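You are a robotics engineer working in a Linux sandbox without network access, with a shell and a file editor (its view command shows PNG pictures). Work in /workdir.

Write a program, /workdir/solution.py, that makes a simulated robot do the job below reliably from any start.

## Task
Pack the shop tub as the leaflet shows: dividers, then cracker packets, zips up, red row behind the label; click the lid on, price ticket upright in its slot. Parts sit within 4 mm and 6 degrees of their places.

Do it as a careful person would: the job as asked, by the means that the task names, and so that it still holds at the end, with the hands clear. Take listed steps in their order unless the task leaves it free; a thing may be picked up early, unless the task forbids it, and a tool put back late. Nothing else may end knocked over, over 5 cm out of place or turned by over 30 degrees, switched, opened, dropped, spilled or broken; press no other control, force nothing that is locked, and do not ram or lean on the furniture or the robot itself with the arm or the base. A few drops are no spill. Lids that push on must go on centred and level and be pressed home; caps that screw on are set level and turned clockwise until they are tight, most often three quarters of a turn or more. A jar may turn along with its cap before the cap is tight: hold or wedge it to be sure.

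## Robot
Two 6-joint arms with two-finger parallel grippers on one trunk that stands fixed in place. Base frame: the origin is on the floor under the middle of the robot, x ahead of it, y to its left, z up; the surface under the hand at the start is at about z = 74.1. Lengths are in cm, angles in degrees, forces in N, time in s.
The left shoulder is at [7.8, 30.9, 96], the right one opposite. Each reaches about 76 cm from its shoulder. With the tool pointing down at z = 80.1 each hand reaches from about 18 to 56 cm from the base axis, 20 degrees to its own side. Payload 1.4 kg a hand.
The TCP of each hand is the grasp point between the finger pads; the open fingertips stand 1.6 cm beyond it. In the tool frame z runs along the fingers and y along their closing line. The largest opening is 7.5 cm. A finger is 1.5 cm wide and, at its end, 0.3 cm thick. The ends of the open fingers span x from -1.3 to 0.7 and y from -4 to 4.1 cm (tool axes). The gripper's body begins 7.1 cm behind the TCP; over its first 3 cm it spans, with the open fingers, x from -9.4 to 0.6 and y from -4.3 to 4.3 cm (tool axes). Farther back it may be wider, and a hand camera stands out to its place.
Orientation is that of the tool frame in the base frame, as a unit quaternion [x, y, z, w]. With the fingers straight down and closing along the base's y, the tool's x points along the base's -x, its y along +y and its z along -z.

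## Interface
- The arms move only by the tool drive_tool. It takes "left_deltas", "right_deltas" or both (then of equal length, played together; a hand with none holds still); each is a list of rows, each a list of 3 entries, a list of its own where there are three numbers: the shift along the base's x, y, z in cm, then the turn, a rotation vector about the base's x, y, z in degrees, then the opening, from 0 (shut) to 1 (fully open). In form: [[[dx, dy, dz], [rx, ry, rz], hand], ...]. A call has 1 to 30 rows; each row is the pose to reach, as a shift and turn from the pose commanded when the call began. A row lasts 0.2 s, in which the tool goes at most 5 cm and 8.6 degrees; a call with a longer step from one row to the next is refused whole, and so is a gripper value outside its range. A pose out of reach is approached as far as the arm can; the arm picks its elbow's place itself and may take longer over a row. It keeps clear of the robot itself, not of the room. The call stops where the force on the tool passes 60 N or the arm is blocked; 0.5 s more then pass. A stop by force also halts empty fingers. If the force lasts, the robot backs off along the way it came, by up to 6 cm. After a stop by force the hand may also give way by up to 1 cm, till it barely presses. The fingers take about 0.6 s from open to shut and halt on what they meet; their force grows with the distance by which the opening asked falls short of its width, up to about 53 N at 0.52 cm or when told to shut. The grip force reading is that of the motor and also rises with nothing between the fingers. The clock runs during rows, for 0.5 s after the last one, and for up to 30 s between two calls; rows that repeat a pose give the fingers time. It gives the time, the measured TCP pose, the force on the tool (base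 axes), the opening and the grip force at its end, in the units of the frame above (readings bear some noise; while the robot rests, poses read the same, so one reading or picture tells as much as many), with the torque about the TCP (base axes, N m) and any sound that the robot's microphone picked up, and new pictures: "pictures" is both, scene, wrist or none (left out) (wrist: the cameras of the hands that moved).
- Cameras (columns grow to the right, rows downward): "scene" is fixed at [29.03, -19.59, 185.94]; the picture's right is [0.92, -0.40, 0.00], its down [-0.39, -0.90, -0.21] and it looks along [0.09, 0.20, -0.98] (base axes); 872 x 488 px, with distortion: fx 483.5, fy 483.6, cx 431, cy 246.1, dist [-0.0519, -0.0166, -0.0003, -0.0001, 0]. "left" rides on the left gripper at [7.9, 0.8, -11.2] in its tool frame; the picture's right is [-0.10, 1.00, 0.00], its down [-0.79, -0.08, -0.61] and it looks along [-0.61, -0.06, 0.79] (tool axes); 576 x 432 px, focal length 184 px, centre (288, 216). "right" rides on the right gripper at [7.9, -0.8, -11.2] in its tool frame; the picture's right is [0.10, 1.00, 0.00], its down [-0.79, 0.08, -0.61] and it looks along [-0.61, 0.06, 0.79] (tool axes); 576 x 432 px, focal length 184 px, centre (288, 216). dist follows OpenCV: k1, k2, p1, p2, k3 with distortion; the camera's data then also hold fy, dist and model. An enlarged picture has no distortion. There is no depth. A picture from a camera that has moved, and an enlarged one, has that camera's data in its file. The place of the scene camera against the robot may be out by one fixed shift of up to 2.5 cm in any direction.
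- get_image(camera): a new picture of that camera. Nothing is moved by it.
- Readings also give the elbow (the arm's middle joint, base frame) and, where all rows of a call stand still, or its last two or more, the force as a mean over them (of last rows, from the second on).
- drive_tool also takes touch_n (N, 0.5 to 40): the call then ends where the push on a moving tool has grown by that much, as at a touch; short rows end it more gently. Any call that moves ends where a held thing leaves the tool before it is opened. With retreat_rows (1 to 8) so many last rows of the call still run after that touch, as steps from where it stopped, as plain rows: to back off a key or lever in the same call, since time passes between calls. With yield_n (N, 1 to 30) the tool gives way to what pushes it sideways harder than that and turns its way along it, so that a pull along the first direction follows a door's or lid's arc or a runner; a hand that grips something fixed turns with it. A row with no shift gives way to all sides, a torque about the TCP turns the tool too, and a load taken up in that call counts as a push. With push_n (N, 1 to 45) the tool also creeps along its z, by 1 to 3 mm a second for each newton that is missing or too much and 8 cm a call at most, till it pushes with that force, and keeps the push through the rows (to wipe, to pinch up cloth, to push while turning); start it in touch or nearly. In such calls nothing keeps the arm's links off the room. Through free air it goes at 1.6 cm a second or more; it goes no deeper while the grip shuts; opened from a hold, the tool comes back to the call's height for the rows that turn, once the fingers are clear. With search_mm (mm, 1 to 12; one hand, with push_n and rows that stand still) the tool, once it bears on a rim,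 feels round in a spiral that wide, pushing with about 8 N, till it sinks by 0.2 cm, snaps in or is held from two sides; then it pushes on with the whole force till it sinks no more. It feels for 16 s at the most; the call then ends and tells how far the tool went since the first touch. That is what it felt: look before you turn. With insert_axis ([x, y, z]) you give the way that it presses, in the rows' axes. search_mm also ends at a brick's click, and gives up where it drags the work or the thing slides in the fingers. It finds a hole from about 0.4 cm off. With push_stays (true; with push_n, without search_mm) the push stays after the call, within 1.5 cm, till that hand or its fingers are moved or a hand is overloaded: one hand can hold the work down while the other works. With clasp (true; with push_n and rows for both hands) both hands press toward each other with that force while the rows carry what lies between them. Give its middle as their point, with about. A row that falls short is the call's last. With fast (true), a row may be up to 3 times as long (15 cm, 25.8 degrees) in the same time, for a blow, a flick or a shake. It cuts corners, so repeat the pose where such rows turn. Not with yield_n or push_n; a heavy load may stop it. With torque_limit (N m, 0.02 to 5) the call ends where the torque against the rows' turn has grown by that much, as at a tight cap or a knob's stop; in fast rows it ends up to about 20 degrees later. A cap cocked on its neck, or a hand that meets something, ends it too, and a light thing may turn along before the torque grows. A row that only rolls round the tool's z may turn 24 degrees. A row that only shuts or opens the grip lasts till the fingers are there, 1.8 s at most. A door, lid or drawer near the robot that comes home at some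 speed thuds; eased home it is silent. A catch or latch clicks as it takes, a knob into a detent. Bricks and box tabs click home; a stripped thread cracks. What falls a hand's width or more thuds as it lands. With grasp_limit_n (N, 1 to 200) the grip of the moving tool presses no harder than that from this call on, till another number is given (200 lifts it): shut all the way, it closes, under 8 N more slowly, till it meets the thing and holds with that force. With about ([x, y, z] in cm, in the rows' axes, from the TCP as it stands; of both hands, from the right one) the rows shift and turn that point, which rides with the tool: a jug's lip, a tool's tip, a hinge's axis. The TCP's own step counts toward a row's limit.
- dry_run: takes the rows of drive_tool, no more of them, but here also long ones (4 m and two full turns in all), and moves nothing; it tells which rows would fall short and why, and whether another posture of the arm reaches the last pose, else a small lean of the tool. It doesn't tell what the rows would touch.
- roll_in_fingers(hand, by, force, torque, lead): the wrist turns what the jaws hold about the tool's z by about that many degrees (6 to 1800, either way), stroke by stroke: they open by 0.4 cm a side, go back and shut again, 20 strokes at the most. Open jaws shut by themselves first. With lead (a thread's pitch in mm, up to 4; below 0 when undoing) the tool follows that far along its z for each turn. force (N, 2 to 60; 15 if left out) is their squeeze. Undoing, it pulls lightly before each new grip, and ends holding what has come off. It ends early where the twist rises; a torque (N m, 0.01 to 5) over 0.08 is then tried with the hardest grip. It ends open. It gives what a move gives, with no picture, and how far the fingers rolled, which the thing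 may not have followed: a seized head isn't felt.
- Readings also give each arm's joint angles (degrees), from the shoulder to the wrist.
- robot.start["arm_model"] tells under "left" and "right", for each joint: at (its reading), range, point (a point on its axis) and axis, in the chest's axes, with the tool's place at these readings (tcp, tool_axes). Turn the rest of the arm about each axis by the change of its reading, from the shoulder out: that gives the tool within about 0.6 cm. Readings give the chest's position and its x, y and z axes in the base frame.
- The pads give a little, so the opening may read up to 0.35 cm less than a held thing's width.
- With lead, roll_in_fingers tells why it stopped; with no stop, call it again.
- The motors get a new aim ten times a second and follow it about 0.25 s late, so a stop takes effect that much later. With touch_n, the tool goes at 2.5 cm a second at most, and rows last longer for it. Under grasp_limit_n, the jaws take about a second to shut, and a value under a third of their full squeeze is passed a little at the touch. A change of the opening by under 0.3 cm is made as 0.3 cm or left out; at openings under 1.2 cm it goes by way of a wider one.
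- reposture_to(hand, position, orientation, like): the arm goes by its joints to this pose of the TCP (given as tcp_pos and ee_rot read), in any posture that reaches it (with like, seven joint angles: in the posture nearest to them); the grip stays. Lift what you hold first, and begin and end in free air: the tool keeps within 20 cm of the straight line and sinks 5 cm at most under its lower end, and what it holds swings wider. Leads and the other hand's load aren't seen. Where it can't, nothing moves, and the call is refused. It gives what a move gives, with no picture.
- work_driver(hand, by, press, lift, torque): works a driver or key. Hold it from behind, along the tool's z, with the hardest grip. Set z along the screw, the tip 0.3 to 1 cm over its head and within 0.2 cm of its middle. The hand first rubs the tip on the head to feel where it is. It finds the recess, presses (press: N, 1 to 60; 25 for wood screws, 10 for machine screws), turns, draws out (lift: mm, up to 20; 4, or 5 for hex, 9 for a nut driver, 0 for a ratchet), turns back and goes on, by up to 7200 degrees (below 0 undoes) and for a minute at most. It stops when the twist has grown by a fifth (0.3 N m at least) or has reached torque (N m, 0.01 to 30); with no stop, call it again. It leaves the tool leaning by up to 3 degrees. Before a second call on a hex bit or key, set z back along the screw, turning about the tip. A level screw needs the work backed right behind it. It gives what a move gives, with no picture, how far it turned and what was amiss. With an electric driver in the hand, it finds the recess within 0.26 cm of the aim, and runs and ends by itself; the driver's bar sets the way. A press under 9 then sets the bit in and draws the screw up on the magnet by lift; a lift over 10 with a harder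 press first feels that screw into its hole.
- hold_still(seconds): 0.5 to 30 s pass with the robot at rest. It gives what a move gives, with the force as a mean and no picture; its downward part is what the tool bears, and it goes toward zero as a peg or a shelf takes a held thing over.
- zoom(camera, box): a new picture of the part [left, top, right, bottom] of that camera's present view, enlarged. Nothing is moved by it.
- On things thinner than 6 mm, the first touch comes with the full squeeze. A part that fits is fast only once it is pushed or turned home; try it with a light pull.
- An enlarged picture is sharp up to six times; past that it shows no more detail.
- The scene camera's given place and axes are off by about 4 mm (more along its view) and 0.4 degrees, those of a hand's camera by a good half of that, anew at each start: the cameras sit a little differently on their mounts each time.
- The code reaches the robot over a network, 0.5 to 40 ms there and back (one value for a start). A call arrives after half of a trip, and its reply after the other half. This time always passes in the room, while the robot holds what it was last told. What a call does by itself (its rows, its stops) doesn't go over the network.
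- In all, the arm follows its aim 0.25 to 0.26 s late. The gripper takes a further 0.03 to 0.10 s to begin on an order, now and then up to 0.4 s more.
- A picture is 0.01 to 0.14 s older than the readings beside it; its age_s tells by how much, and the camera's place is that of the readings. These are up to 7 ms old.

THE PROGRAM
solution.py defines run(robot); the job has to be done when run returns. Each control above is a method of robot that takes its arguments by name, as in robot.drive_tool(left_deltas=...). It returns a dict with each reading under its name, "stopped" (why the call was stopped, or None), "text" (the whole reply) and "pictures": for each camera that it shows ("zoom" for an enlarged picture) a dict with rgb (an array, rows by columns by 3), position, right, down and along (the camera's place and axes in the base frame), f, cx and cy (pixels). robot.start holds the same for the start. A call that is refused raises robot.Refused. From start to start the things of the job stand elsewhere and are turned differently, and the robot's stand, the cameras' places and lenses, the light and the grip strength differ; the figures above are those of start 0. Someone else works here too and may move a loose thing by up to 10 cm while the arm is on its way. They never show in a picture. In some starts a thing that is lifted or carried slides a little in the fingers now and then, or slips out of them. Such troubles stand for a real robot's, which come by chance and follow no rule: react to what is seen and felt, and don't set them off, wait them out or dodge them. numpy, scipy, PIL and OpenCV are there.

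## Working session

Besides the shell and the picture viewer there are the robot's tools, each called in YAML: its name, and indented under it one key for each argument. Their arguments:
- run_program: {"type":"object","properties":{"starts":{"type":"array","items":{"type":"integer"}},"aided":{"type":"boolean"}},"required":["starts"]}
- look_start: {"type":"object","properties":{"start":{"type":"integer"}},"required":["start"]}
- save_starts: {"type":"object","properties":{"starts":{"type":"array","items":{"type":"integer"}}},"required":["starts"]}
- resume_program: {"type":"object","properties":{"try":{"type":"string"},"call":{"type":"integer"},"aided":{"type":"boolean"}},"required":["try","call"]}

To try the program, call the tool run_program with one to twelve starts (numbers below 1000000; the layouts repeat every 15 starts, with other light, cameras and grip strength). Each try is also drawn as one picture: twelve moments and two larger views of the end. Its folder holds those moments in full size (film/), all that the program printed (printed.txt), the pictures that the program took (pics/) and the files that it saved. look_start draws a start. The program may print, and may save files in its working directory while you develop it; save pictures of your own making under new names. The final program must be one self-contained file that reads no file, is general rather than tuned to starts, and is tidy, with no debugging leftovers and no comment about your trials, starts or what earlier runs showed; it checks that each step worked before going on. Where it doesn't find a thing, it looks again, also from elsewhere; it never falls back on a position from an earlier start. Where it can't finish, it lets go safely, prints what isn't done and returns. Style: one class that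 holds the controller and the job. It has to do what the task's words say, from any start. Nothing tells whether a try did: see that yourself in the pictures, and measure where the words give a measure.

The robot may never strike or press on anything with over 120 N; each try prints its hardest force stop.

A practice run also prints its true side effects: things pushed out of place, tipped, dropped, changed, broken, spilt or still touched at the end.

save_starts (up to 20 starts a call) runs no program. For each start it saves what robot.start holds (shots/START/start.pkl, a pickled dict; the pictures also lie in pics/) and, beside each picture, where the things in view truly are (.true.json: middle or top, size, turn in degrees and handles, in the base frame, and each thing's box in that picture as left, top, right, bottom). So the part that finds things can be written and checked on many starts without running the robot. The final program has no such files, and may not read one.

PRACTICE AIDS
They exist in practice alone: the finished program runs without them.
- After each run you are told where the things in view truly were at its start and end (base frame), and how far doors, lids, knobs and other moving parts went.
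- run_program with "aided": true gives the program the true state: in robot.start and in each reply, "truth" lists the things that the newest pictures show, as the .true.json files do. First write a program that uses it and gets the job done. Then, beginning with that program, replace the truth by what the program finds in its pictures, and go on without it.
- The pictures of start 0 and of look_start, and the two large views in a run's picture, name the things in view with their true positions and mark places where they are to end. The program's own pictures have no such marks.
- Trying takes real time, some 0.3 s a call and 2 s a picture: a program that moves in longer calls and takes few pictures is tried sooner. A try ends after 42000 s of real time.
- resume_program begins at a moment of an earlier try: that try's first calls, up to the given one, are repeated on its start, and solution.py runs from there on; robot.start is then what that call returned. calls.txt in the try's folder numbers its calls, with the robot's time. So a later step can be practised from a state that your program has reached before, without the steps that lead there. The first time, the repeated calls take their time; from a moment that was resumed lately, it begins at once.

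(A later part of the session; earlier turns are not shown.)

View /tmp/c.png

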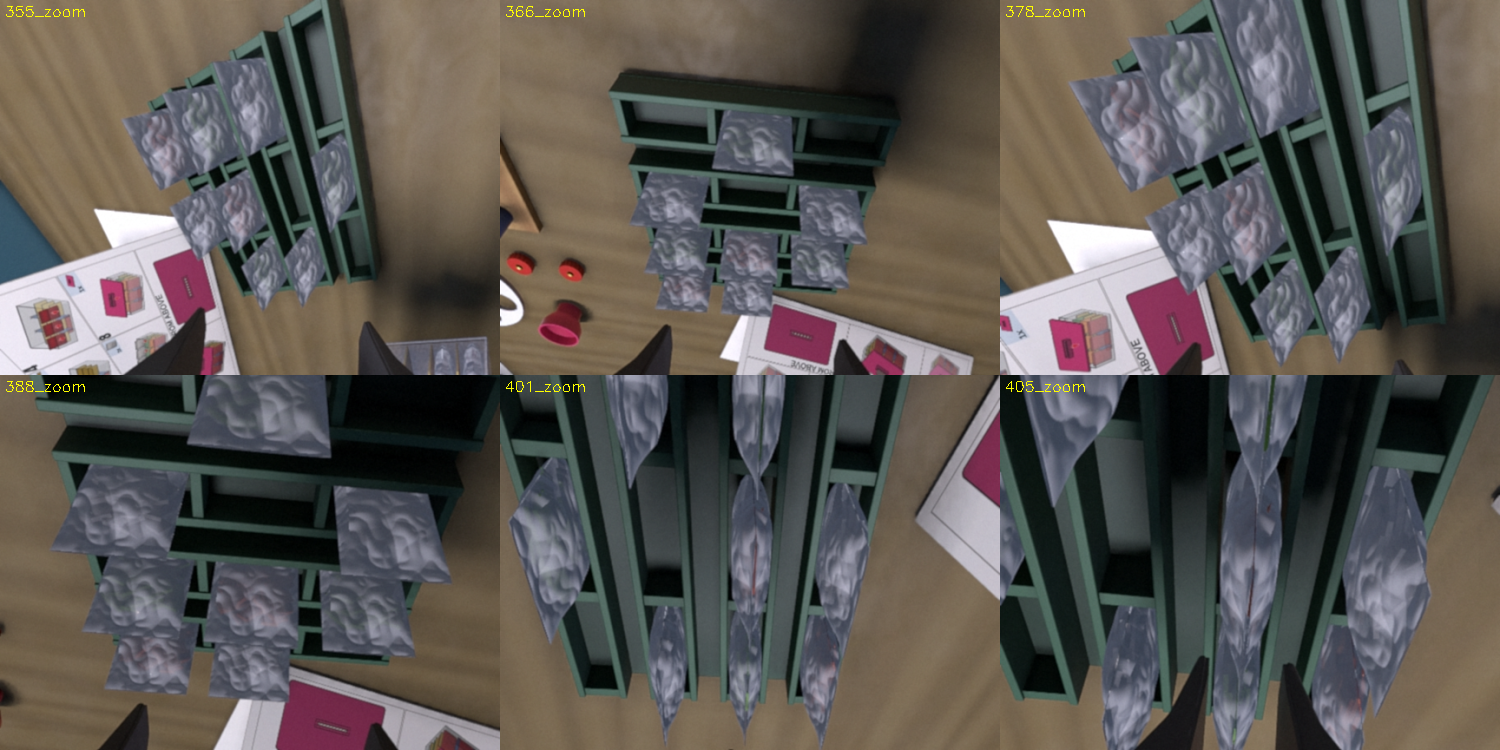

